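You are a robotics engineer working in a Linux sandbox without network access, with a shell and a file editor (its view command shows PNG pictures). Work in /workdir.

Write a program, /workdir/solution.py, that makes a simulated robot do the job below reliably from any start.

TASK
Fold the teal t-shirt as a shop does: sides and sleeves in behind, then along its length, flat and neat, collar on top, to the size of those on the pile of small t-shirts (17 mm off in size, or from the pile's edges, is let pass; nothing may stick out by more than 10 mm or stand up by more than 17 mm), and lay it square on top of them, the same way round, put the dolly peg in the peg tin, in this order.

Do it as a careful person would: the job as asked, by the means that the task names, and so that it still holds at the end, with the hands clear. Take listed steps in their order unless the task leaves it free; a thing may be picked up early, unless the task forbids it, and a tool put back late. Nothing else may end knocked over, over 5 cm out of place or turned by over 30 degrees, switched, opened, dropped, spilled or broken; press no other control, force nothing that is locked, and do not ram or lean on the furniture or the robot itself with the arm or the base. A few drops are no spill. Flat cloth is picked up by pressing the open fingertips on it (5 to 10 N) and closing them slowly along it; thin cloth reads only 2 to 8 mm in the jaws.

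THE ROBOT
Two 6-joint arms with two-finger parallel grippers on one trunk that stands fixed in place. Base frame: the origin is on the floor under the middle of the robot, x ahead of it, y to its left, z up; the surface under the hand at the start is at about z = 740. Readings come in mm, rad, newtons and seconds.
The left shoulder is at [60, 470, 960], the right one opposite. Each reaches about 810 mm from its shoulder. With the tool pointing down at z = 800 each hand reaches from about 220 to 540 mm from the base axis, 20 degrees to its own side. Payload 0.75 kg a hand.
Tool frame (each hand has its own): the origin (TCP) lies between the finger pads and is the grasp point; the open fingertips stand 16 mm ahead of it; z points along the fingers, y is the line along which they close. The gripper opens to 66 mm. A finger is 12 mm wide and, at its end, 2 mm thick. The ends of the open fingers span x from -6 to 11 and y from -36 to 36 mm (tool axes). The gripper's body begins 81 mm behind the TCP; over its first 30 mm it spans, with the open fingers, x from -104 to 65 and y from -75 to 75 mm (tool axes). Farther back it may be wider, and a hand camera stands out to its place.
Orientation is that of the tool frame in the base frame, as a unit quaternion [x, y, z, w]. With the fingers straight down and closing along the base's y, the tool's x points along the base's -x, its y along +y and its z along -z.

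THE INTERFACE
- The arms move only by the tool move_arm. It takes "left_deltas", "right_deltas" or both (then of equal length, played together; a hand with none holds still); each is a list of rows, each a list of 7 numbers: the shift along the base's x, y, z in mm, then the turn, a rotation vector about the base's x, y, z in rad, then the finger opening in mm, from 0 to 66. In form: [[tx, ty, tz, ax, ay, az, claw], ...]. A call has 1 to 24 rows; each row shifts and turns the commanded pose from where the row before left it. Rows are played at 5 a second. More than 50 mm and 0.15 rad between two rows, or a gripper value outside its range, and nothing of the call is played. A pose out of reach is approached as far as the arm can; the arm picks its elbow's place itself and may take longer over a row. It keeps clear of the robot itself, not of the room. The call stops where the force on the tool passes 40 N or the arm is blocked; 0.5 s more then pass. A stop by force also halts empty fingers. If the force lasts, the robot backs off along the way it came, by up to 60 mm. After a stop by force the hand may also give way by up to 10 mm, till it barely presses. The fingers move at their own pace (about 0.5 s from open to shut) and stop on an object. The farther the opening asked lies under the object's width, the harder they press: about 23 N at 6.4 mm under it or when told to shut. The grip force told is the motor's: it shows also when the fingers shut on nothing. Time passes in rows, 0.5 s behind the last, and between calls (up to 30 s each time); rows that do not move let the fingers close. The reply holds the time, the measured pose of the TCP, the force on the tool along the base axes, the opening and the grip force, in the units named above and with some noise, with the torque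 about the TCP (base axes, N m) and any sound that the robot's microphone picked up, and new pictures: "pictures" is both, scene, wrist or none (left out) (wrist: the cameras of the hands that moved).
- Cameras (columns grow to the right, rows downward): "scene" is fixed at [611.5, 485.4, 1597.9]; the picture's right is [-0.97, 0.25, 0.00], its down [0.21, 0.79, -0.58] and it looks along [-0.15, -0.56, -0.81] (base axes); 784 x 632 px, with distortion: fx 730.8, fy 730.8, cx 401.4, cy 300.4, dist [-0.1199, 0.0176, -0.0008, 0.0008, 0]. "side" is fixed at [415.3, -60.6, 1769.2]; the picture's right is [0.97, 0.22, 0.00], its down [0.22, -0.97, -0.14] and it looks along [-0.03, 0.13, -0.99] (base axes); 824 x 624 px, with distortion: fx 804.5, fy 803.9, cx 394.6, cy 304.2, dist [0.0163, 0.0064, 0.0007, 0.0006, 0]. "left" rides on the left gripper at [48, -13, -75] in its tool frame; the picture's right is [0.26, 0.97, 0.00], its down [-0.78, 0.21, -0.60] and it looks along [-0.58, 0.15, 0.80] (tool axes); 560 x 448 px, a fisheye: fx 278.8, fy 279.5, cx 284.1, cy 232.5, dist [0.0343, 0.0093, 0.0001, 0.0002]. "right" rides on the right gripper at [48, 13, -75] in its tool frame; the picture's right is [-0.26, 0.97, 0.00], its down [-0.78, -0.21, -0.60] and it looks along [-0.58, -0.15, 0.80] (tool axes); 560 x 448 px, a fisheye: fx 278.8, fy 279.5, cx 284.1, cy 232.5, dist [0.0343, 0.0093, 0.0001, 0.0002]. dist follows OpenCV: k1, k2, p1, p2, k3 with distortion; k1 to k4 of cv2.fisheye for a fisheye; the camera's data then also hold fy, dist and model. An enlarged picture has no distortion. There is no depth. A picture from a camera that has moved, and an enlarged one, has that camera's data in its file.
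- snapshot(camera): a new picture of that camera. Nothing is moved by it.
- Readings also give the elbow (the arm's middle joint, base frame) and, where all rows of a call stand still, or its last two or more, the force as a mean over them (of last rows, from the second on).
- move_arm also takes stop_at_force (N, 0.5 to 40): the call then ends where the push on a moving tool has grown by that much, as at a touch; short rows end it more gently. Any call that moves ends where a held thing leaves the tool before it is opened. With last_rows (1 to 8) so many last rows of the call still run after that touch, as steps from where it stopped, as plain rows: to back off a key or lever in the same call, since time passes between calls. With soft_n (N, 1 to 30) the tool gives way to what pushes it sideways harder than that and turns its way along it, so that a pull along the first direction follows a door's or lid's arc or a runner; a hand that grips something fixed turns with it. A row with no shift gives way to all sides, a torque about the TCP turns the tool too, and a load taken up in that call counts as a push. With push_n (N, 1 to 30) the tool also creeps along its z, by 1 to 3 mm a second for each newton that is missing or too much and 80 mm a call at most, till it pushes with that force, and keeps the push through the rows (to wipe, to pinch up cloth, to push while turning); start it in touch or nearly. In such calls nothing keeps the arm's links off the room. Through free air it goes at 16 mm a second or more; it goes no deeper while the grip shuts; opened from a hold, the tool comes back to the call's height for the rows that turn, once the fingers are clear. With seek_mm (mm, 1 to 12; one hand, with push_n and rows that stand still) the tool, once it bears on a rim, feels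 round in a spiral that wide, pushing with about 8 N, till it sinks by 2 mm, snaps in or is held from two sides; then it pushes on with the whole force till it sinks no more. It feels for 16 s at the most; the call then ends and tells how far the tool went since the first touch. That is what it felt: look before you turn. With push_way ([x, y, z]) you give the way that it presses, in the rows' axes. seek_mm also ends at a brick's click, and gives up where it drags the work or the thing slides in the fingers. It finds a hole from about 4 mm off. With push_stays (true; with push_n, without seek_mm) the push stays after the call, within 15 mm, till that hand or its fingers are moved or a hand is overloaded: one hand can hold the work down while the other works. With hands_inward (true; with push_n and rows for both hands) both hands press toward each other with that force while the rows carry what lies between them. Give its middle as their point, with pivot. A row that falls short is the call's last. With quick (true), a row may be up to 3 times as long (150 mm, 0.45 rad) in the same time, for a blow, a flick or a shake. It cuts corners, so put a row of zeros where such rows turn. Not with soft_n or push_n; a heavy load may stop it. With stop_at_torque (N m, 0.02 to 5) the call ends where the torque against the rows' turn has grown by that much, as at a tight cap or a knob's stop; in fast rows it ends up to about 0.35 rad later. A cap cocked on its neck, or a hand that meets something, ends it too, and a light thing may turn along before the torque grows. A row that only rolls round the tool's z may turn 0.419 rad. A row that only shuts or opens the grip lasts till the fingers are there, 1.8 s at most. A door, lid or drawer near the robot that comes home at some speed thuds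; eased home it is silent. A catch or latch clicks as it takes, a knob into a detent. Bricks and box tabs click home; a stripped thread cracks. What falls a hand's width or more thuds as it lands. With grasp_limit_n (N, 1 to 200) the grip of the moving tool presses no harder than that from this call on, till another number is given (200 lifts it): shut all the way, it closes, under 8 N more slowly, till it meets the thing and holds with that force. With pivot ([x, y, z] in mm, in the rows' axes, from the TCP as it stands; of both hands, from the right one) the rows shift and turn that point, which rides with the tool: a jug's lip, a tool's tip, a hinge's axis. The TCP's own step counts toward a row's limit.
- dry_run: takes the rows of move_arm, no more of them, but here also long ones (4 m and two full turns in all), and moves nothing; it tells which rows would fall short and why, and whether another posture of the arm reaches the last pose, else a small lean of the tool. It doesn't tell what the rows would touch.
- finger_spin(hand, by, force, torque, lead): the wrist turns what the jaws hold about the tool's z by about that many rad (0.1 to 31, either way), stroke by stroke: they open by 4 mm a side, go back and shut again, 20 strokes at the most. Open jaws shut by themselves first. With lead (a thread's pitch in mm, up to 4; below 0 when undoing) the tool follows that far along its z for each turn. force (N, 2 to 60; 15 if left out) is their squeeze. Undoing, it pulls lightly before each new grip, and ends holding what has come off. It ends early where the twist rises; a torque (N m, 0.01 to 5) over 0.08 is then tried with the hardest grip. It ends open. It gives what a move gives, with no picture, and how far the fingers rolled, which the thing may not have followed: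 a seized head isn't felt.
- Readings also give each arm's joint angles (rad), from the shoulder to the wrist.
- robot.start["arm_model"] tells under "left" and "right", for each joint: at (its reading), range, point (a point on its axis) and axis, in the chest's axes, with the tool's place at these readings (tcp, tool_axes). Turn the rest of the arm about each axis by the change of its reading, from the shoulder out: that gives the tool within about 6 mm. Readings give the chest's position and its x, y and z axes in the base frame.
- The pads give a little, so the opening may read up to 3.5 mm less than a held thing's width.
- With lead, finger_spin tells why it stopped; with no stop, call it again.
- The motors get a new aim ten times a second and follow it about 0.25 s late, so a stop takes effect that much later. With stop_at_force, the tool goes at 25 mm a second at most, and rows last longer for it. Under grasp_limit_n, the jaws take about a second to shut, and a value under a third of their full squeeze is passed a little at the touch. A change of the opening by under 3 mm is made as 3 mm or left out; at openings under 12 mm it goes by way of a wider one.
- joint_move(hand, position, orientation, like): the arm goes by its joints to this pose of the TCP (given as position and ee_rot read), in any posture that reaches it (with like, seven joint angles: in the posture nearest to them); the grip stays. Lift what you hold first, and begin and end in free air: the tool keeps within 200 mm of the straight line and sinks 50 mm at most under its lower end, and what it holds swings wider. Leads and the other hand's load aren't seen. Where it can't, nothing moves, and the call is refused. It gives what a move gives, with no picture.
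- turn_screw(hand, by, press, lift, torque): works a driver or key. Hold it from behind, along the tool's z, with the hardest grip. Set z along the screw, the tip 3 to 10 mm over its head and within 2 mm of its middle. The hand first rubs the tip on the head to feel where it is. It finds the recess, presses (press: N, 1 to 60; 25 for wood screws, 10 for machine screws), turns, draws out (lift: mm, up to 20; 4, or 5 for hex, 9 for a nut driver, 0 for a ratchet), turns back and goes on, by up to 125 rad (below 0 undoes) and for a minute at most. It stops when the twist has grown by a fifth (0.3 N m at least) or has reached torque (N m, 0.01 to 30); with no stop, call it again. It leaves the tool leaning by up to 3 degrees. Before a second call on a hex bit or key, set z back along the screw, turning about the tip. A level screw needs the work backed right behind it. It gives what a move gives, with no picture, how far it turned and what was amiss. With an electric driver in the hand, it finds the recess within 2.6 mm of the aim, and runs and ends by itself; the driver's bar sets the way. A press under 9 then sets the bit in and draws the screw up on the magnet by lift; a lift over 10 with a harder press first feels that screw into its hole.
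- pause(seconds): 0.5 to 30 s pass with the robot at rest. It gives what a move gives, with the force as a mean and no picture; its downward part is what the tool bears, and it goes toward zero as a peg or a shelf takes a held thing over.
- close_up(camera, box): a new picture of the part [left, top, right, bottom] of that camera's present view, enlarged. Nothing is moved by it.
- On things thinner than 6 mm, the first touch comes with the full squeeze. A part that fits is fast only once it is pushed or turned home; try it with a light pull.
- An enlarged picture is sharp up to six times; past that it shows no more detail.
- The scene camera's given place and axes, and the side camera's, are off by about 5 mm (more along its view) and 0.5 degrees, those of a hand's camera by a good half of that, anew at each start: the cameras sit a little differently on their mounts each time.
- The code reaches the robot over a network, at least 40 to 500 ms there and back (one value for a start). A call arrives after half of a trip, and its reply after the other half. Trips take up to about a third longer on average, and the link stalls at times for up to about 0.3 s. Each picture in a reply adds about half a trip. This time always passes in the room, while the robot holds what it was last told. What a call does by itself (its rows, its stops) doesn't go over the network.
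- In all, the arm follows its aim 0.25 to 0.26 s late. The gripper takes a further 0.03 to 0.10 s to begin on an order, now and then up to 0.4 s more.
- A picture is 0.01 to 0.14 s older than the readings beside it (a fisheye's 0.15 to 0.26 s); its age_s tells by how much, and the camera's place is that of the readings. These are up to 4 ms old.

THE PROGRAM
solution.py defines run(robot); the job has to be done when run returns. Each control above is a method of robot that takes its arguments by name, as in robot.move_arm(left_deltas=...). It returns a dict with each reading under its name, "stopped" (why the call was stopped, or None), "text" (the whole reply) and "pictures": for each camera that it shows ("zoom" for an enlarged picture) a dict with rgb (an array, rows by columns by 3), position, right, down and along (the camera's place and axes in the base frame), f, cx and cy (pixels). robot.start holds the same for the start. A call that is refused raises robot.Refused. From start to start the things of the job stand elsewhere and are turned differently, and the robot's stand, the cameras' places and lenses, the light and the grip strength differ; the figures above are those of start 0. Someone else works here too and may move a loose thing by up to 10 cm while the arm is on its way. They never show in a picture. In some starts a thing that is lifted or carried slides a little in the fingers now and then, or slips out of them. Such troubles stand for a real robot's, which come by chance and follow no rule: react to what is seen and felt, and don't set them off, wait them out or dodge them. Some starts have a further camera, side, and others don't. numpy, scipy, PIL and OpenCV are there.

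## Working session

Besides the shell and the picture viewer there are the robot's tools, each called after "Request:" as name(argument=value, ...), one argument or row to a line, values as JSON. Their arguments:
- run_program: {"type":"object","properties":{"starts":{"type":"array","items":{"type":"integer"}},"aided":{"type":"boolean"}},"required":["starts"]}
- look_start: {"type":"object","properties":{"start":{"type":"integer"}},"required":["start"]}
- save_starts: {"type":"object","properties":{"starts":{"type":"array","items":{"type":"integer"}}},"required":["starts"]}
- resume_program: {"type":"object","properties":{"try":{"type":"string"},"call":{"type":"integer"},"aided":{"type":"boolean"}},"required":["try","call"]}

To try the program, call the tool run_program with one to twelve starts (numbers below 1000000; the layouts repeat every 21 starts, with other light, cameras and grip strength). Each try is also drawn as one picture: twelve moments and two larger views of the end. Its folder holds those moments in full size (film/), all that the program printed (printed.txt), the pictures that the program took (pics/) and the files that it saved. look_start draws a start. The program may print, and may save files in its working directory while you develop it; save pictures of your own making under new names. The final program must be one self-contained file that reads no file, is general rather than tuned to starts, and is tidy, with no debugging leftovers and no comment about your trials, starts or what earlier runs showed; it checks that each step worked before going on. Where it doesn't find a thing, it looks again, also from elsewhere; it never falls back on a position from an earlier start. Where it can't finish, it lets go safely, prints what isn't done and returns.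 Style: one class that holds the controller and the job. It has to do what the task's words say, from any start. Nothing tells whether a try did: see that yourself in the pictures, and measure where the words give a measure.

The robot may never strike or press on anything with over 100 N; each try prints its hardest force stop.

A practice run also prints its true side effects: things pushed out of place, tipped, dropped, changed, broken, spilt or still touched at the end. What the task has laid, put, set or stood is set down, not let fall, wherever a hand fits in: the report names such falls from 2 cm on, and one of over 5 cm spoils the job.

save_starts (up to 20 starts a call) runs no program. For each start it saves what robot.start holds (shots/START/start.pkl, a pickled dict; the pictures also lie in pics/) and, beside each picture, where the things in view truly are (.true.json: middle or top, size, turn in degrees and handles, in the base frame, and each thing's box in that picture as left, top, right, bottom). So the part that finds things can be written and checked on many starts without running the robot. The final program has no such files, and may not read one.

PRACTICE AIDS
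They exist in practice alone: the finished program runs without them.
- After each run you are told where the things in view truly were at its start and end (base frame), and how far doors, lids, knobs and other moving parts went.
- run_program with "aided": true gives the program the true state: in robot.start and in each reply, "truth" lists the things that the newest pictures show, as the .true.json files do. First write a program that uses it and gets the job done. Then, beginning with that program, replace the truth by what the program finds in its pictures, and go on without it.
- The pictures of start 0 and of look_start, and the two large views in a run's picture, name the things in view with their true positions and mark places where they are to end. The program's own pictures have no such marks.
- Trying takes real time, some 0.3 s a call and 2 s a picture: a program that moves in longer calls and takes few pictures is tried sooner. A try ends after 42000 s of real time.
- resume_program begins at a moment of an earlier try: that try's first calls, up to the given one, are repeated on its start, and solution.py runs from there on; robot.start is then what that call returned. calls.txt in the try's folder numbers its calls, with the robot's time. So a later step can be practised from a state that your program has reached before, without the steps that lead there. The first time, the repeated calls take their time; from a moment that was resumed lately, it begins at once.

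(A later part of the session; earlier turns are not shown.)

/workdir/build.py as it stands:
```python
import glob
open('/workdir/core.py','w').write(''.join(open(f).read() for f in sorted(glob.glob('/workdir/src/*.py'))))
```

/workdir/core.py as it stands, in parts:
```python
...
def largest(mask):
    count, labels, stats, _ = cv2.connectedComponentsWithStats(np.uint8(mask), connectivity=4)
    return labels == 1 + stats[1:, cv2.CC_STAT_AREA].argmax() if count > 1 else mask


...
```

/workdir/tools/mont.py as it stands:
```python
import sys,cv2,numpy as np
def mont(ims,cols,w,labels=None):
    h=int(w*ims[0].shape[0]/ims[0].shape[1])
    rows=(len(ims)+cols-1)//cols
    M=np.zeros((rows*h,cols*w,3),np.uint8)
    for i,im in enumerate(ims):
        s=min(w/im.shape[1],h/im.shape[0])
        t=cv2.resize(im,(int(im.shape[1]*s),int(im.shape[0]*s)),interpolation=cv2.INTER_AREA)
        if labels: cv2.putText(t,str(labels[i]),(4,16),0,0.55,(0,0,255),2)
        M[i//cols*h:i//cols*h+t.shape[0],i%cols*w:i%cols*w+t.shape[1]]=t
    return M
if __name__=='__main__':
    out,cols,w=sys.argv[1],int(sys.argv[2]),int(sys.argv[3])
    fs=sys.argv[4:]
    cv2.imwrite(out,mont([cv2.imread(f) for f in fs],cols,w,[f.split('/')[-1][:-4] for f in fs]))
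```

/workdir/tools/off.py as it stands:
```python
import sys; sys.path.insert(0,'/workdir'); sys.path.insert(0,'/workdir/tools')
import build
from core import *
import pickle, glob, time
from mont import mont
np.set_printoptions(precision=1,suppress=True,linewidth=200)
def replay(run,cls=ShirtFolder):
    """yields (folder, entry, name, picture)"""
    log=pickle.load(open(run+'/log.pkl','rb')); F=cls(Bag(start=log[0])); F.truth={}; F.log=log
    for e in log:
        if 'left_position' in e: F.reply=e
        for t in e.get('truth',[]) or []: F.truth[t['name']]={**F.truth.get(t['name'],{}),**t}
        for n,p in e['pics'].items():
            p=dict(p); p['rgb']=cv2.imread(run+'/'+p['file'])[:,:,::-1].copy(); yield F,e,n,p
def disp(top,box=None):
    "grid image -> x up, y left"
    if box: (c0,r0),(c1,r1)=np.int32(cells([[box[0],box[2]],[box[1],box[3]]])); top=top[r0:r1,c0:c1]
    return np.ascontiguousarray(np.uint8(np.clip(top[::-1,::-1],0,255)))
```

View /workdir/a.png

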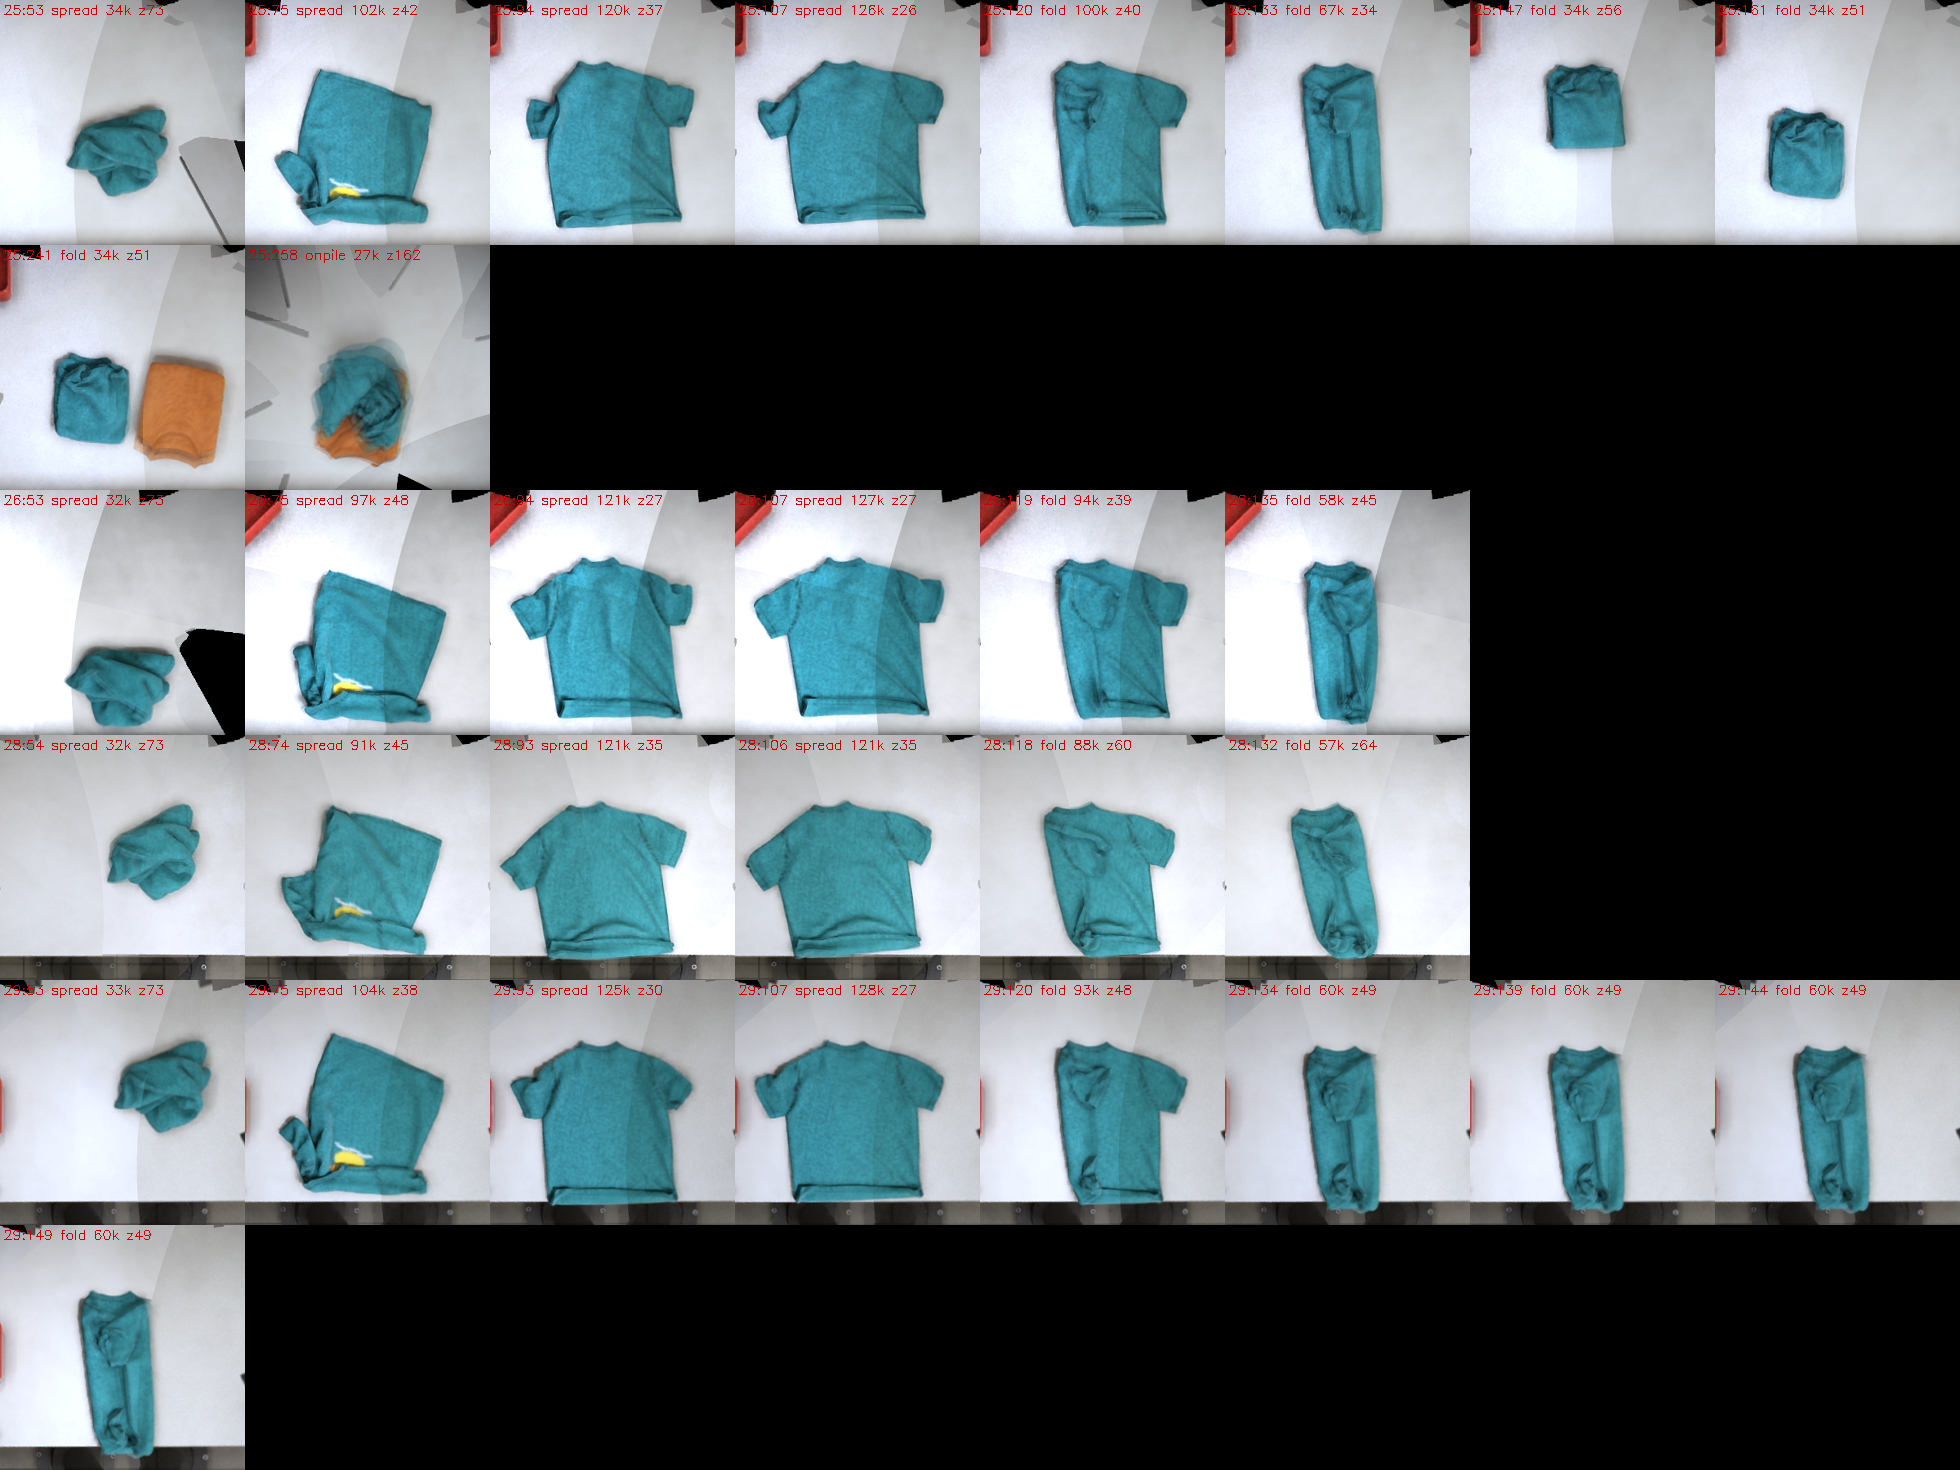

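View /workdir/b.png

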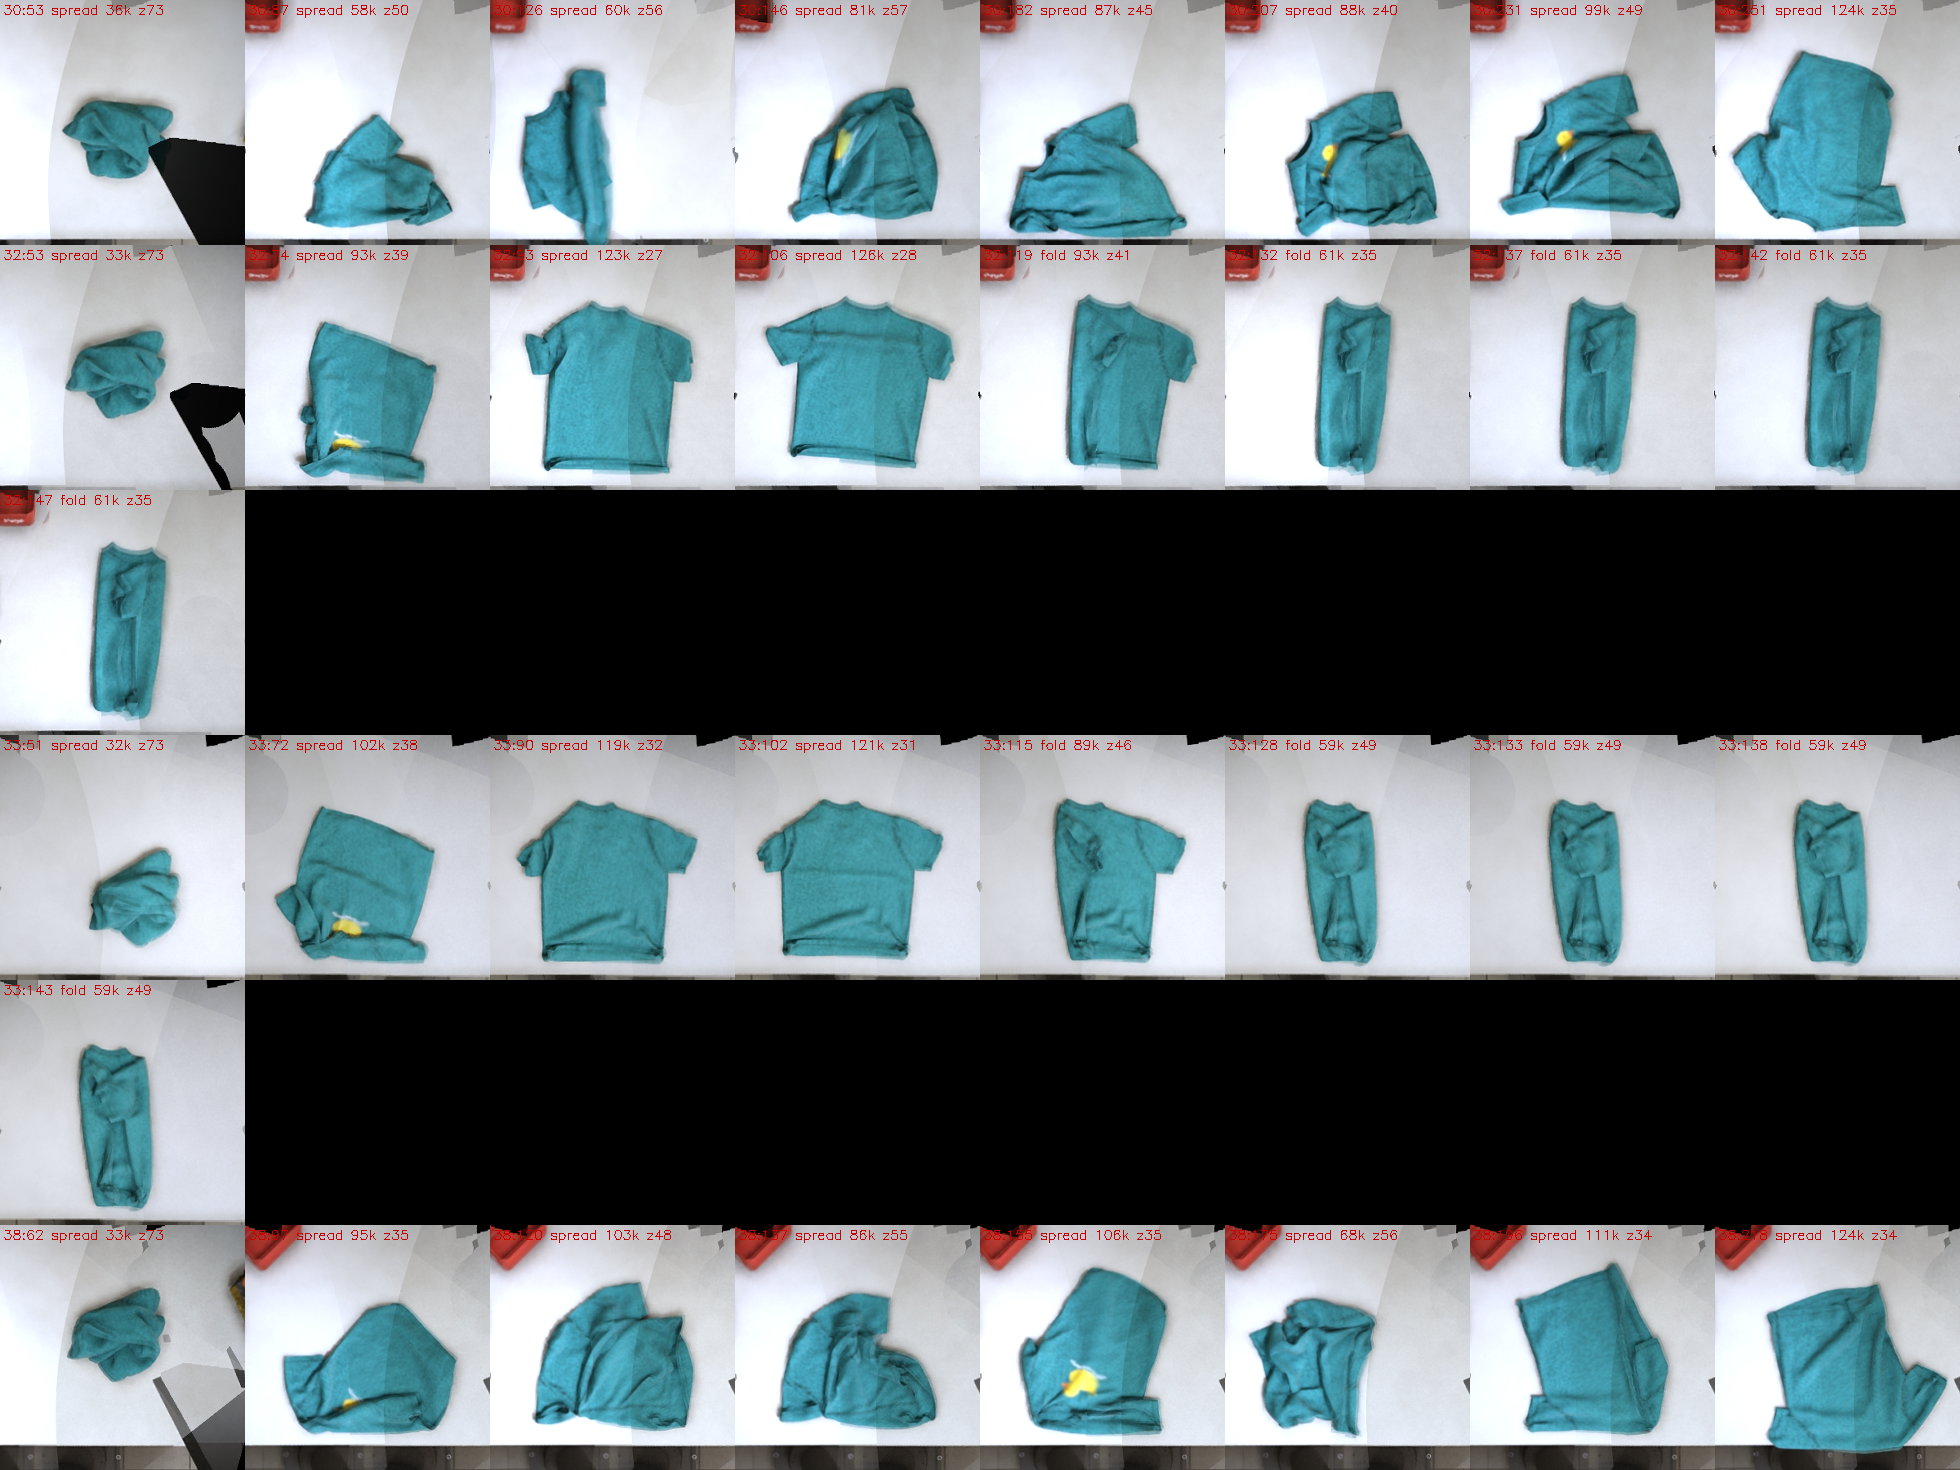

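View /workdir/runs/015_start22/film.png

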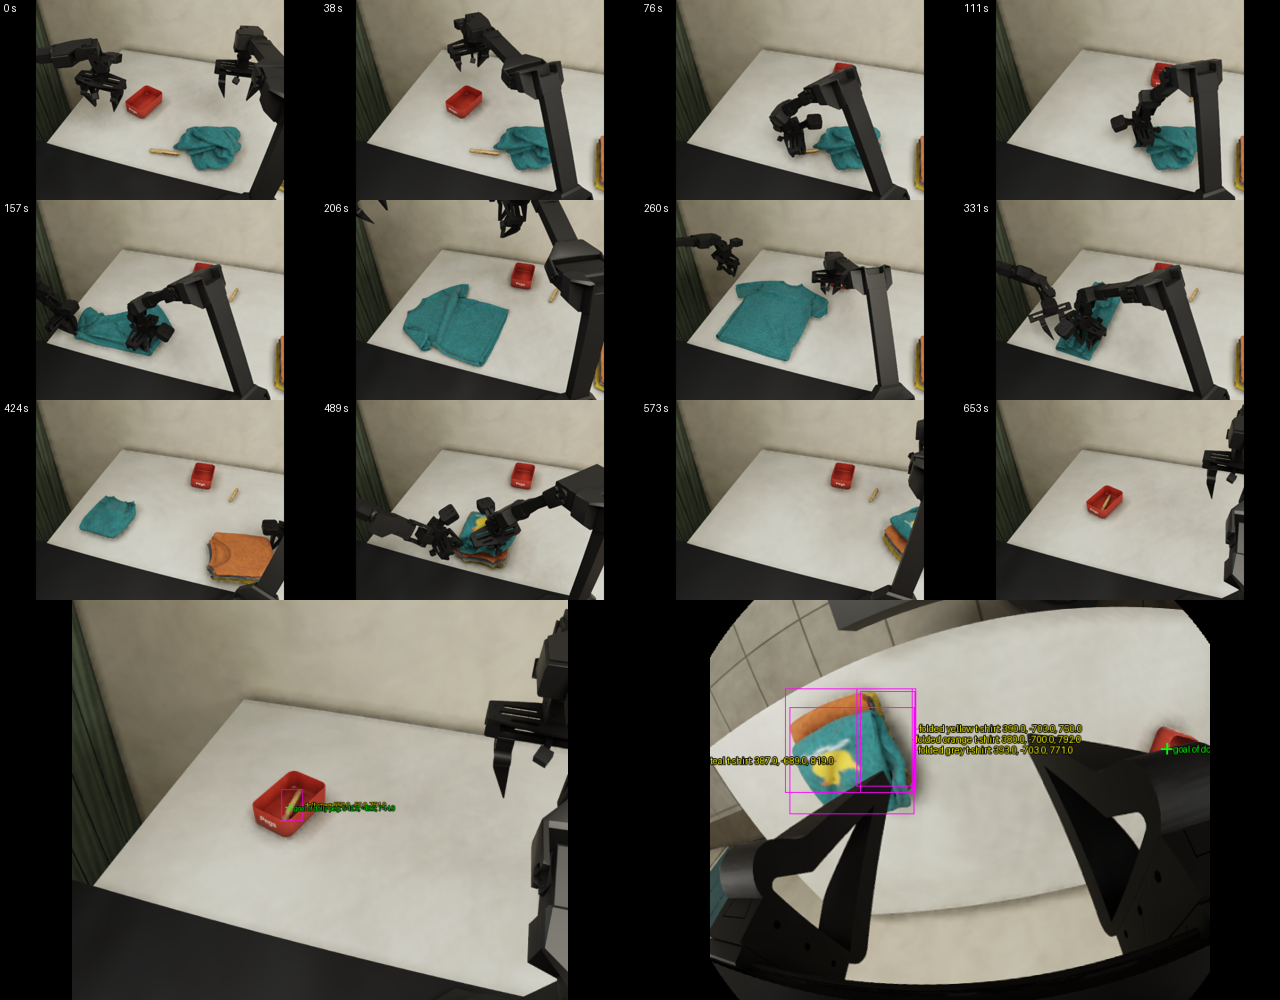

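```bash
cd /workdir && sed -n '/^FIT fold \[437.8  67/,/^FIT onpile/p' runs/015_start22/out.txt | cut -c1-200; ls runs/015_start22 | tr '\n' ' ' | cut -c1-2500; grep -E "^==" runs/015_start22/out.txt | cut -c1-260
```

```text
FIT fold [437.8  67. ] -6 0.929 [-109.8  -94.9] [107.1  88. ]
#250 pinch/travel t=475.0 real=3 l:[527. 127. 808.] t0.1 e=[-1.  1. -2.] Fz=4 g=36.0 r:[511.   7. 801.] t0.7 e=[-2. -2. -3.] Fz=2 g=36.0
#253 put_on_pile/pinch t=477.1 real=13 l:[534. 122. 755.] t0.1 e=[ 2. -2. 11.] Fz=14 g=45.8 r:[514.  10. 752.] t0.7 e=[ 3.  6. 14.] Fz=11 g=45.8
#254 put_on_pile/pinch t=478.5 real=20 l:[533. 120. 752.] t0.1 e=[ 2. -4.  8.] Fz=10 g=3.5 r:[515.  11. 750.] t0.7 e=[ 4.  7. 13.] Fz=9 g=5.2
#255 put_on_pile/lead t=482.1 real=44 l:[ 413.  126. 1040.] t0.2 e=[ 0.  0. -2.] Fz=-6 g=3.5 r:[ 395.   34. 1036.] t0.8 e=[-1.  1. -0.] Fz=-5 g=4.9
#256 put_on_pile/lead t=484.6 real=23 l:[ 477. -129. 1040.] t1.2 e=[-1.  0. -3.] Fz=-1 g=3.5 r:[ 487. -223. 1033.] t0.7 e=[-1.  0. -3.] Fz=-2 g=4.9
#258 put_on_pile/lead t=489.2 real=51 l:[ 283. -137.  832.] t0.8 e=[3. 0. 6.] Fz=-4 g=3.5 r:[ 291. -231.  820.] t0.3 e=[0. 1. 0.] Fz=5 g=4.9
#260 put_on_pile/release t=495.7 real=70 l:[ 280. -137.  879.] t0.8 e=[-0. -0.  3.] Fz=-5 g=26.2 r:[ 290. -231.  870.] t0.3 e=[-1.  0.  0.] Fz=-6 g=25.9
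#261 look_from/travel t=499.7 real=12 l:[ 299.  469. 1079.] t0.0 e=[-1. -1. -1.] Fz=-7 g=66.1 r:[ 341. -214. 1140.] t0.1 e=[ 1.  1. -0.] Fz=-8 g=65.8
#263 look_from/travel t=502.4 real=1 r:[ 364. -227. 1140.] t0.1 e=[ 1. -0.  0.] Fz=-9 g=65.8
#265 look_from/travel t=506.2 real=2 r:[ 332. -190. 1140.] t0.1 e=[ 1.  1. -0.] Fz=-9 g=65.8
==  onpile n=266 area=31864 hid=0.00 duck=1178 [[249.0, -228.0, 831.0], [308.0, -202.0, 809.0], [330.0, -258.0, 820.0], [352.0, -216.0, 825.0]] [299.0, -186.0, 830.0] 0.23 863.0
FIT onpile [ 343.7 -208. ] 536 0.841 [-94.2 -90.4] [99.5 95.1]
calls.txt film film.png log.pkl m051.pkl m087.pkl m108.pkl m129.pkl m142.pkl m155.pkl m168.pkl m184.pkl m198.pkl m249.pkl m266.pkl out.txt p000_left.jpg p000_right.jpg p000_scene.jpg p000_side.jpg p002_scene.jpg p003_side.jpg p005_left.jpg p006_right.jpg p008_left.jpg p009_right.jpg p012_left.jpg p013_right.jpg p016_left.jpg p018_left.jpg p020_right.jpg p022_right.jpg p024_right.jpg p026_right.jpg p028_right.jpg p030_right.jpg p037_right.jpg p039_right.jpg p046_right.jpg p048_left.jpg p049_right.jpg p050_scene.jpg p051_side.jpg p054_right.jpg p062_left.jpg p063_right.jpg p064_scene.jpg p065_side.jpg p068_left.jpg p069_right.jpg p084_left.jpg p085_right.jpg p086_scene.jpg p087_side.jpg p090_left.jpg p091_right.jpg p105_left.jpg p106_right.jpg p107_scene.jpg p108_side.jpg p110_left.jpg p111_right.jpg p126_left.jpg p127_right.jpg p128_scene.jpg p129_side.jpg p131_left.jpg p132_right.jpg p139_left.jpg p140_right.jpg p141_scene.jpg p142_side.jpg p144_left.jpg p145_right.jpg p152_left.jpg p153_right.jpg p154_scene.jpg p155_side.jpg p157_right.jpg p158_left.jpg p165_left.jpg p166_right.jpg p167_scene.jpg p168_side.jpg p173_left.jpg p174_right.jpg p181_left.jpg p182_right.jpg p183_scene.jpg p184_side.jpg p187_left.jpg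 p188_right.jpg p195_left.jpg p196_right.jpg p197_scene.jpg p198_side.jpg p200_right.jpg p202_right.jpg p203_right.jpg p210_right.jpg p212_right.jpg p214_right.jpg p216_right.jpg p217_right.jpg p223_right.jpg p225_right.jpg p227_right.jpg p228_right.jpg p233_right.jpg p235_right.jpg p237_right.jpg p239_right.jpg p241_right.jpg p243_right.jpg p244_right.jpg p246_left.jpg p247_right.jpg p248_scene.jpg p249_side.jpg p251_left.jpg p252_right.jpg p257_scene.jpg p259_scene.jpg p262_right.jpg p264_right.jpg p266_right.jpg p268_right.jpg p270_right.jpg p271_right.jpg p276_right.jpg p278_right.jpg p279_right.jpg p285_right.jpg p287_right.jpg p289_right.jpg p291_right.jpg p292_right.jpg p298_right.jpg p299_right.jpg p306_right.jpg p308_right.jpg p310_right.jpg p311_right.jpg p316_right.jpg p318_right.jpg p320_right.jpg p321_right.jpg p323_right.jpg p325_right.jpg p332_right.jpg p334_right.jpg p335_right.jpg p337_right.jpg p344_right.jpg p345_right.jpg pics printed.txt solution.py 
==  spread n=51 area=33744 hid=0.02 duck=0 [[414.0, -366.0, 741.0], [379.0, -309.0, 741.0], [357.0, -274.0, 745.0], [464.0, -432.0, 741.0]] [394.0, -246.0, 741.0] 0.24 813.0
==  spread n=87 area=74108 hid=0.00 duck=0 [[416.0, -147.0, 770.0], [552.0, -111.0, 744.0], [432.0, 203.0, 744.0], [447.0, -85.0, 756.0]] [308.0, 136.0, 758.0] 0.53 788.0
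==  spread n=108 area=119472 hid=0.00 duck=0 [[555.0, -237.0, 742.0], [274.0, -198.0, 751.0], [318.0, 28.0, 778.0], [676.0, -7.0, 746.0]] [476.0, 154.0, 742.0] 0.82 782.0
==  spread n=129 area=133852 hid=0.00 duck=0 [[253.0, -124.0, 742.0], [266.0, 153.0, 754.0], [601.0, 229.0, 750.0], [571.0, -157.0, 741.0]] [673.0, -1.0, 748.0] 0.91 767.0
==  spread n=142 area=138148 hid=0.00 duck=0 [[269.0, -143.0, 742.0], [292.0, 135.0, 753.0], [615.0, 218.0, 749.0], [580.0, -205.0, 741.0]] [687.0, -29.0, 742.0] 0.95 765.0
==  fold n=155 area=100408 hid=0.00 duck=0 [[262.0, -133.0, 742.0], [287.0, 9.0, 769.0], [580.0, -39.0, 780.0], [572.0, -197.0, 741.0]] [684.0, -13.0, 742.0] 0.68 780.0
==  fold n=168 area=64856 hid=0.00 duck=0 [[262.0, -55.0, 750.0], [282.0, 8.0, 763.0], [589.0, -88.0, 758.0], [576.0, -35.0, 753.0]] [681.0, -26.0, 742.0] 0.45 781.0
==  fold n=184 area=33392 hid=0.00 duck=0 [[677.0, -83.0, 770.0], [625.0, -34.0, 764.0], [586.0, -88.0, 752.0], [572.0, -35.0, 753.0]] [679.0, -27.0, 742.0] 0.25 787.0
==  fold n=198 area=35460 hid=0.00 duck=0 [[524.0, -6.0, 775.0], [486.0, 60.0, 762.0], [443.0, 6.0, 751.0], [433.0, 59.0, 753.0]] [541.0, 62.0, 742.0] 0.26 783.0
==  fold n=249 area=35388 hid=0.00 duck=0 [[524.0, -6.0, 775.0], [486.0, 60.0, 762.0], [443.0, 6.0, 751.0], [433.0, 59.0, 753.0]] [541.0, 62.0, 742.0] 0.26 783.0
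==  onpile n=266 area=31864 hid=0.00 duck=1178 [[249.0, -228.0, 831.0], [308.0, -202.0, 809.0], [330.0, -258.0, 820.0], [352.0, -216.0, 825.0]] [299.0, -186.0, 830.0] 0.23 863.0
```

```bash
cd /workdir && cat > tools/crop.py <<'EOF'
from off import *
# crop.py out cols width  run:n:cam ...   crop about the teal blob
out,cols,w=sys.argv[1],int(sys.argv[2]),int(sys.argv[3]); ims=[];lab=[]
for f in sys.argv[4:]:
    im=cv2.imread(f); hsv=cv2.cvtColor(im,cv2.COLOR_BGR2HSV); m=largest((hsv[...,0]>78)&(hsv[...,0]<104)&(hsv[...,1]>80)&(hsv[...,2]>25))
    ys,xs=np.nonzero(m)
    if len(xs)>30:
        c=((xs.min()+xs.max())/2,(ys.min()+ys.max())/2); s=int(max(np.ptp(xs),np.ptp(ys))*1.35+30); im=cv2.getRectSubPix(im,(s,s),c)
    ims.append(cv2.resize(im,(w,w),interpolation=cv2.INTER_CUBIC)); lab.append(f.split('start')[-1][:-4])
cv2.imwrite(out,mont(ims,cols,w,lab))
EOF
rm -f a.png; R=runs/015_start22; Q=runs/015_start25; ls $Q | grep -E "p2[45]" | tr '\n' ' '; python tools/crop.py a.png 5 390 $R/p{168_side,167_scene,184_side,183_scene,249_side,248_scene,251_left,252_right,257_scene,259_scene,262_right,264_right,266_right,270_right,345_right}.jpg $Q/p{243_left,244_right,249_scene,251_scene,254_right}.jpg;  sed -n '/^FIT fold \[432.9  75.6\] -3 0.918/,/^FIT onpile/p' $Q/out.txt | cut -c1-200
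```

```text
p240_scene.jpg p241_side.jpg p243_left.jpg p244_right.jpg p249_scene.jpg p251_scene.jpg p254_right.jpg p256_right.jpg p258_right.jpg FIT fold [432.9  75.6] -3 0.918 [-106.4  -90.1] [107.   90.4]
#242 pinch/travel t=502.4 real=3 l:[513. 136. 804.] t0.0 e=[ 3. -2. -1.] Fz=2 g=35.5 r:[488.   7. 799.] t0.5 e=[-4. -2. -1.] Fz=3 g=36.0
#245 put_on_pile/pinch t=505.4 real=16 l:[508. 139. 745.] t0.0 e=[ 4. -3.  7.] Fz=14 g=45.4 r:[492.   7. 749.] t0.5 e=[ 2.  4. 15.] Fz=12 g=45.9
#246 put_on_pile/pinch t=507.8 real=47 l:[507. 137. 742.] t0.0 e=[ 3. -5.  3.] Fz=10 g=1.9 r:[495.   7. 748.] t0.5 e=[ 4.  4. 14.] Fz=10 g=2.9
#247 put_on_pile/lead t=511.2 real=45 l:[ 403.  131. 1013.] t0.0 e=[ 3. -3. -2.] Fz=-6 g=1.9 r:[ 384.   22. 1010.] t0.7 e=[-1.  0.  0.] Fz=-6 g=2.9
#248 put_on_pile/lead t=514.2 real=28 l:[ 517. -110. 1013.] t1.1 e=[ 2. -1. -2.] Fz=-1 g=1.9 r:[ 506. -222. 1011.] t0.6 e=[-0.  0.  1.] Fz=-6 g=2.9
#250 put_on_pile/lead t=519.4 real=62 l:[345. -81. 820.] t0.5 e=[ 2. -0. -1.] Fz=-4 g=1.9 r:[ 333. -194.  817.] t0.7 e=[-1.  0.  1.] Fz=4 g=2.9
#252 put_on_pile/release t=521.7 real=22 l:[325. -80. 870.] t0.5 e=[ 2. -3. -1.] Fz=-5 g=25.9 r:[ 312. -191.  867.] t0.7 e=[-2. -0.  1.] Fz=-6 g=25.8
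#253 look_from/travel t=525.9 real=9 l:[ 306.  470. 1079.] t0.0 e=[ 6. -0. -1.] Fz=-6 g=65.9 r:[ 372. -170. 1141.] t0.1 e=[0. 0. 1.] Fz=-9 g=65.8
#255 look_from/travel t=529.2 real=2 r:[ 397. -197. 1139.] t0.2 e=[2. 1. 1.] Fz=-4 g=65.8
#257 look_from/travel t=533.6 real=2 r:[ 344. -144. 1138.] t0.2 e=[-1.  1.  0.] Fz=-11 g=65.8
==  onpile n=258 area=26880 hid=0.00 duck=0 [[360.0, -154.0, 829.0], [374.0, -147.0, 861.0], [432.0, -168.0, 871.0], [423.0, -125.0, 835.0]] [404.0, -76.0, 828.0] 0.18 902.0
FIT onpile [ 410. -145.] 178 0.720 [-106.   -95.4] [91.9 91.4]
```

View /workdir/a.png

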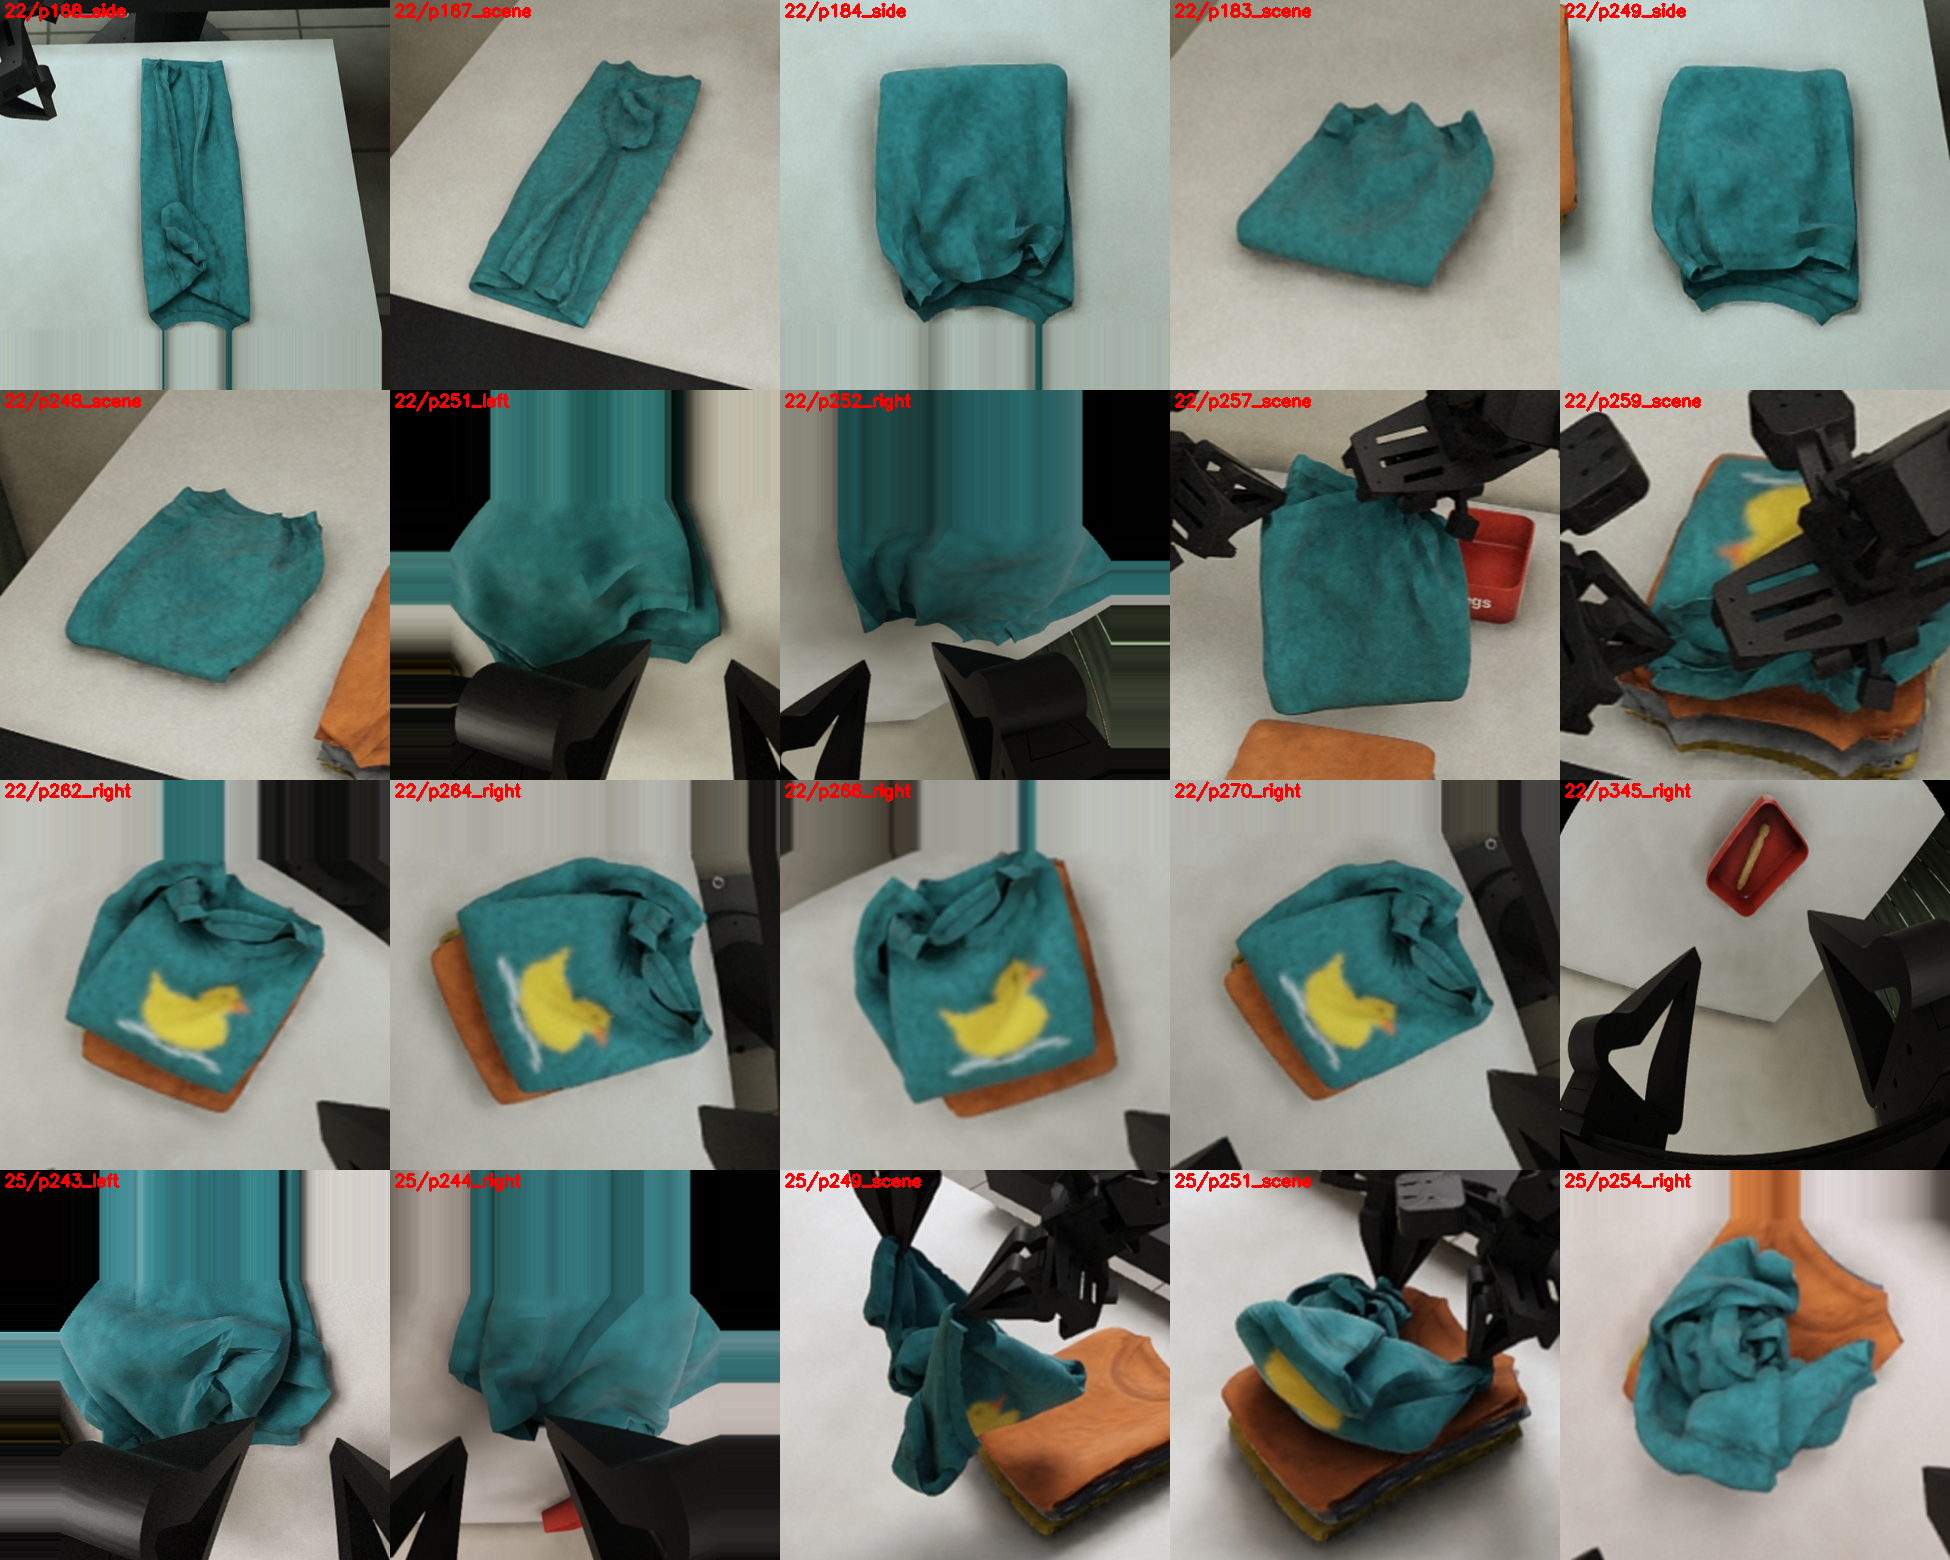

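```bash
cd /workdir && for k in 22 24 25 26 28 33; do echo "--- $k"; grep -E "^PILE|^PUSH|!!" runs/015_start$k/out.txt | sed 's/array//g; s/np.float64//g; s/\.0\b//g' | cut -c1-150; done
```

```text
--- 22
PILE [ 368.4 -686.5] -5 [([374, -682], -5), ([385, -688], -4), ([379, -684], -6)]
PUSH right 1 65 64 180 expect [ 351.1 -503.1  419.8]
PILE [ 335.  -544.3] 66 [([337, -539], 66), ([341, -533], 67), ([337, -540], 63)]
PUSH right 0 65 86 240 expect [ 346.3 -309.1  512.4]
PILE [ 323.5 -370.3] 157 [([323, -368], 157), ([319, -365], 156), ([325, -370], 153)]
PUSH right -1 65 25 200 expect [ 386.8 -180.1  542.6]
PILE [ 364.8 -192.9] -178 [([364, -191], -178), ([353, -194], -178), ([361, -194], 179)]
PILE [ 344.5 -204.3] 173 [([364, -191], -178), ([353, -194], -178), ([361, -194], 179)]
PUSH right -1 30 18 40 expect [ 352.3 -164.1  551. ]
PILE [ 352.1 -179.8] -173 [([366, -167], -169), ([356, -176], -170), ([362, -177], -173)]
PUSH right 1 65 67 280 expect [ 468.5 -427.7  613.8]
PILE [ 488.5 -370.6] -108 [([482, -357], -101), ([470, -363], -101), ([472, -356], -103)]
PUSH right 0 65 57 240 expect [ 470.9 -608.3  669.6]
PILE [ 497.3 -613.2] -54 [([474, -598], -49), ([472, -604], -49), ([468, -601], -51)]
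PUSH right -1 65 57 160 expect [ 375.7 -725.5  723.5]
PILE [ 397.8 -715.1] 4 [([384, -720], 6), ([398, -713], 3), ([392, -714], 0)]
PUSH right 1 65 -7 20 expect [ 389.6 -695.1  716.8]
PILE [ 394.8 -696.6] -4 [([380, -700], 0), ([393, -703], 0), ([390, -703], -2)]
--- 24
PILE [ 557.3 -647.8] 33 [([544, -649], 31), ([553, -649], 32), ([545, -648], 30)]
PUSH right 1 30 -9 20 expect [ 543.7 -632.5  384.2]
PILE [ 549.9 -630.8] 22 [([537, -633], 21), ([547, -636], 22), ([543, -639], 24)]
PUSH right 1 65 57 160 expect [ 470.7 -485.3  439.3]
PILE [ 464.5 -522.5] 85 [([450, -523], 83), ([462, -515], 83), ([465, -522], 83)]
PUSH right 0 65 86 240 expect [ 401.4 -295.6  530.7]
PILE [ 405.7 -305.2] 170 [([394, -306], 168), ([388, -293], 168), ([393, -292], 168)]
PUSH right -1 30 18 40 expect [ 415.9 -265.6  547.3]
PILE [ 409.3 -275.8] -173 [([397, -277], -174), ([387, -279], -177), ([392, -277], -178)]
PUSH right -1 65 10 80 expect [ 403.8 -195.3  557.2]
PILE [ 400.8 -207.5] -163 [([389, -209], -164), ([381, -217], -166), ([385, -217], -167)]
PILE [ 400.9 -207.3] -163 [([389, -209], -164), ([381, -217], -166), ([385, -217], -167)]
--- 25
PILE [ 465.  -579.8] 24 [([462, -579], 22), ([472, -580], 23), ([465, -576], 21)]
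PUSH right 1 65 57 160 expect [ 382.  -436.6   80.9]
PILE [ 386.6 -481.4] 88 [([383, -481], 88), ([388, -470], 88), ([392, -478], 84)]
PUSH right 0 65 72 200 expect [ 344.2 -283.8  160. ]
PILE [ 330.8 -336.3] 163 [([328, -339], 162), ([323, -333], 161), ([329, -338], 157)]
PUSH right -1 65 0 220 expect [ 395.5 -126.   162.9]
    !! ['stopped in row 14 (right hand): the force on the tool passed its limit at 40 N (the readings are from after the stop); the commanded pose is 
PILE [ 392.2 -163.1] 165 [([389, -164], 164), ([381, -158], 164), ([387, -165], 163)]
PUSH right -1 65 7 20 expect [ 404.  -145.1  172.5]
PILE [ 395.6 -146.8] 171 [([392, -147], 170), ([384, -139], 170), ([390, -144], 168)]
PILE [ 419.5 -147.5] 175 [([392, -147], 170), ([384, -139], 170), ([390, -144], 168)]
PUSH right 1 30 88 200 expect [ 501.4 -314.1  263.3]
PILE [ 506.5 -281.3] -89 [([498, -305], -93), ([490, -315], -95), ([489, -309], -97)]
PUSH right 0 65 57 160 expect [ 528.4 -445.4  328.4]
PILE [ 538.2 -387.3] 150 [([551, -399], -33), ([553, -403], -36), ([549, -398], -38)]
PUSH right 1 65 -10 80 expect [ 501.9 -459.4  140. ]
PILE [ 520.9 -444.8] 61 [([519, -456], -41), ([522, -459], -42), ([518, -453], -43)]
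PUSH right 1 30 -44 100 expect [ 441.7 -383.5   17.2]
    !! ['stopped in row 6 (right hand): the force on the tool passed its limit at 48 N (the readings are from after the stop); the commanded pose is n
PILE [ 522.5 -451.7] 66 [([521, -456], -42), ([523, -459], -42), ([519, -454], -43)]
PUSH right 0 30 -9 20 expect [ 528.1 -432.    56.8]
PILE [ 518.7 -447.5] 137 [([521, -454], -43), ([523, -459], -42), ([519, -454], -43)]
PUSH right 1 65 -43 120 expect [ 434.2 -541.7   94.5]
PILE [ 448.9 -477.1] 94 [([442, -492], -92), ([442, -503], -89), ([443, -495], -91)]
PUSH right 0 30 -26 60 expect [ 444.5 -416.2   68. ]
PILE [ 456.6 -395.9] 76 [([442, -413], -110), ([437, -420], -107), ([440, -422], -107)]
PUSH right 1 30 -53 120 expect [ 351.3 -340.8   22.9]
PILE [ 389.5 -337.1] 23 [([365, -342], -164), ([356, -345], -161), ([357, -347], -161)]
PUSH right -1 65 -15 120 expect [ 438.1 -447.8    7.8]
PILE [ 424.3 -443.9] 14 [([400, -443], -173), ([388, -446], -171), ([387, -445], -170)]
PUSH right -1 65 18 140 expect [ 460.5 -580.    32. ]
PILE [ 462.8 -576.5] 32 [([448, -579], -150), ([438, -576], -148), ([437, -576], -147)]
--- 26
PILE [ 519.3 -667.1] 22 [([518, -666], 21), ([529, -666], 22), ([521, -662], 20)]
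PUSH right 1 65 53 220 expect [ 399.3 -482.7   74.5]
PILE [ 399. -514.] 83 [([396, -513], 83), ([407, -503], 83), ([411, -513], 80)]
PUSH right 0 65 79 220 expect [ 359.2 -298.5  162. ]
PILE [ 361.3 -305.9] 165 [([357, -306], 164), ([351, -296], 165), ([411, -513], 80)]
PUSH right -1 65 36 100 expect [ 397.  -205.9  200.4]
PILE [ 380.5 -218.6] -160 [([377, -218], -161), ([366, -223], -161), ([373, -224], -165)]
--- 28
PILE [ 508.2 -617.7] 23 [([509, -619], 22), ([519, -620], 23), ([512, -615], 21)]
PUSH right 1 65 57 160 expect [ 426.3 -473.7  440.4]
PILE [ 438.1 -501.8] 87 [([439, -503], 87), ([452, -492], 85), ([463, -500], 78)]
PUSH right 0 65 79 220 expect [ 382.6 -289.7  526.2]
PILE [ 380.3 -304. ] 172 [([382, -305], 172), ([379, -291], 171), ([388, -287], 165)]
PUSH right -1 65 15 120 expect [ 397.5 -184.4  547.7]
PILE [ 397.8 -192.9] -174 [([399, -194], -174), ([390, -200], -174), ([396, -196], -179)]
PILE [ 396.5 -193. ] -174 [([399, -194], -174), ([390, -200], -174), ([396, -196], -179)]
PUSH right 0 30 -9 20 expect [ 376.7 -198.3  537.6]
PILE [ 375.8 -200.6] -179 [([379, -201], -180), ([370, -202], -179), ([379, -198], 176)]
--- 33
PILE [ 512.8 -565.3] 18 [([520, -560], 18), ([531, -558], 19), ([523, -553], 16)]
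PUSH right 1 65 57 160 expect [ 444.8 -414.3  435. ]
PILE [ 441.5 -446.2] 80 [([446, -441], 79), ([458, -432], 80), ([456, -441], 76)]
PUSH right 0 30 88 200 expect [ 376.2 -272.5  527.7]
PILE [ 377.  -284.1] 167 [([380, -281], 167), ([373, -271], 167), ([380, -274], 164)]
PUSH right -1 65 24 100 expect [ 405.7 -185.4  550.9]
PILE [ 397.2 -197.3] -170 [([400, -194], -170), ([388, -202], -170), ([394, -202], -173)]
PILE [ 397.1 -197.9] -170 [([400, -194], -170), ([388, -202], -170), ([394, -202], -173)]
PUSH right 0 65 -21 60 expect [ 337.  -221.   528.3]
PILE [ 346.  -202.6] 175 [([348, -199], 175), ([340, -197], 177), ([346, -197], 173)]
```

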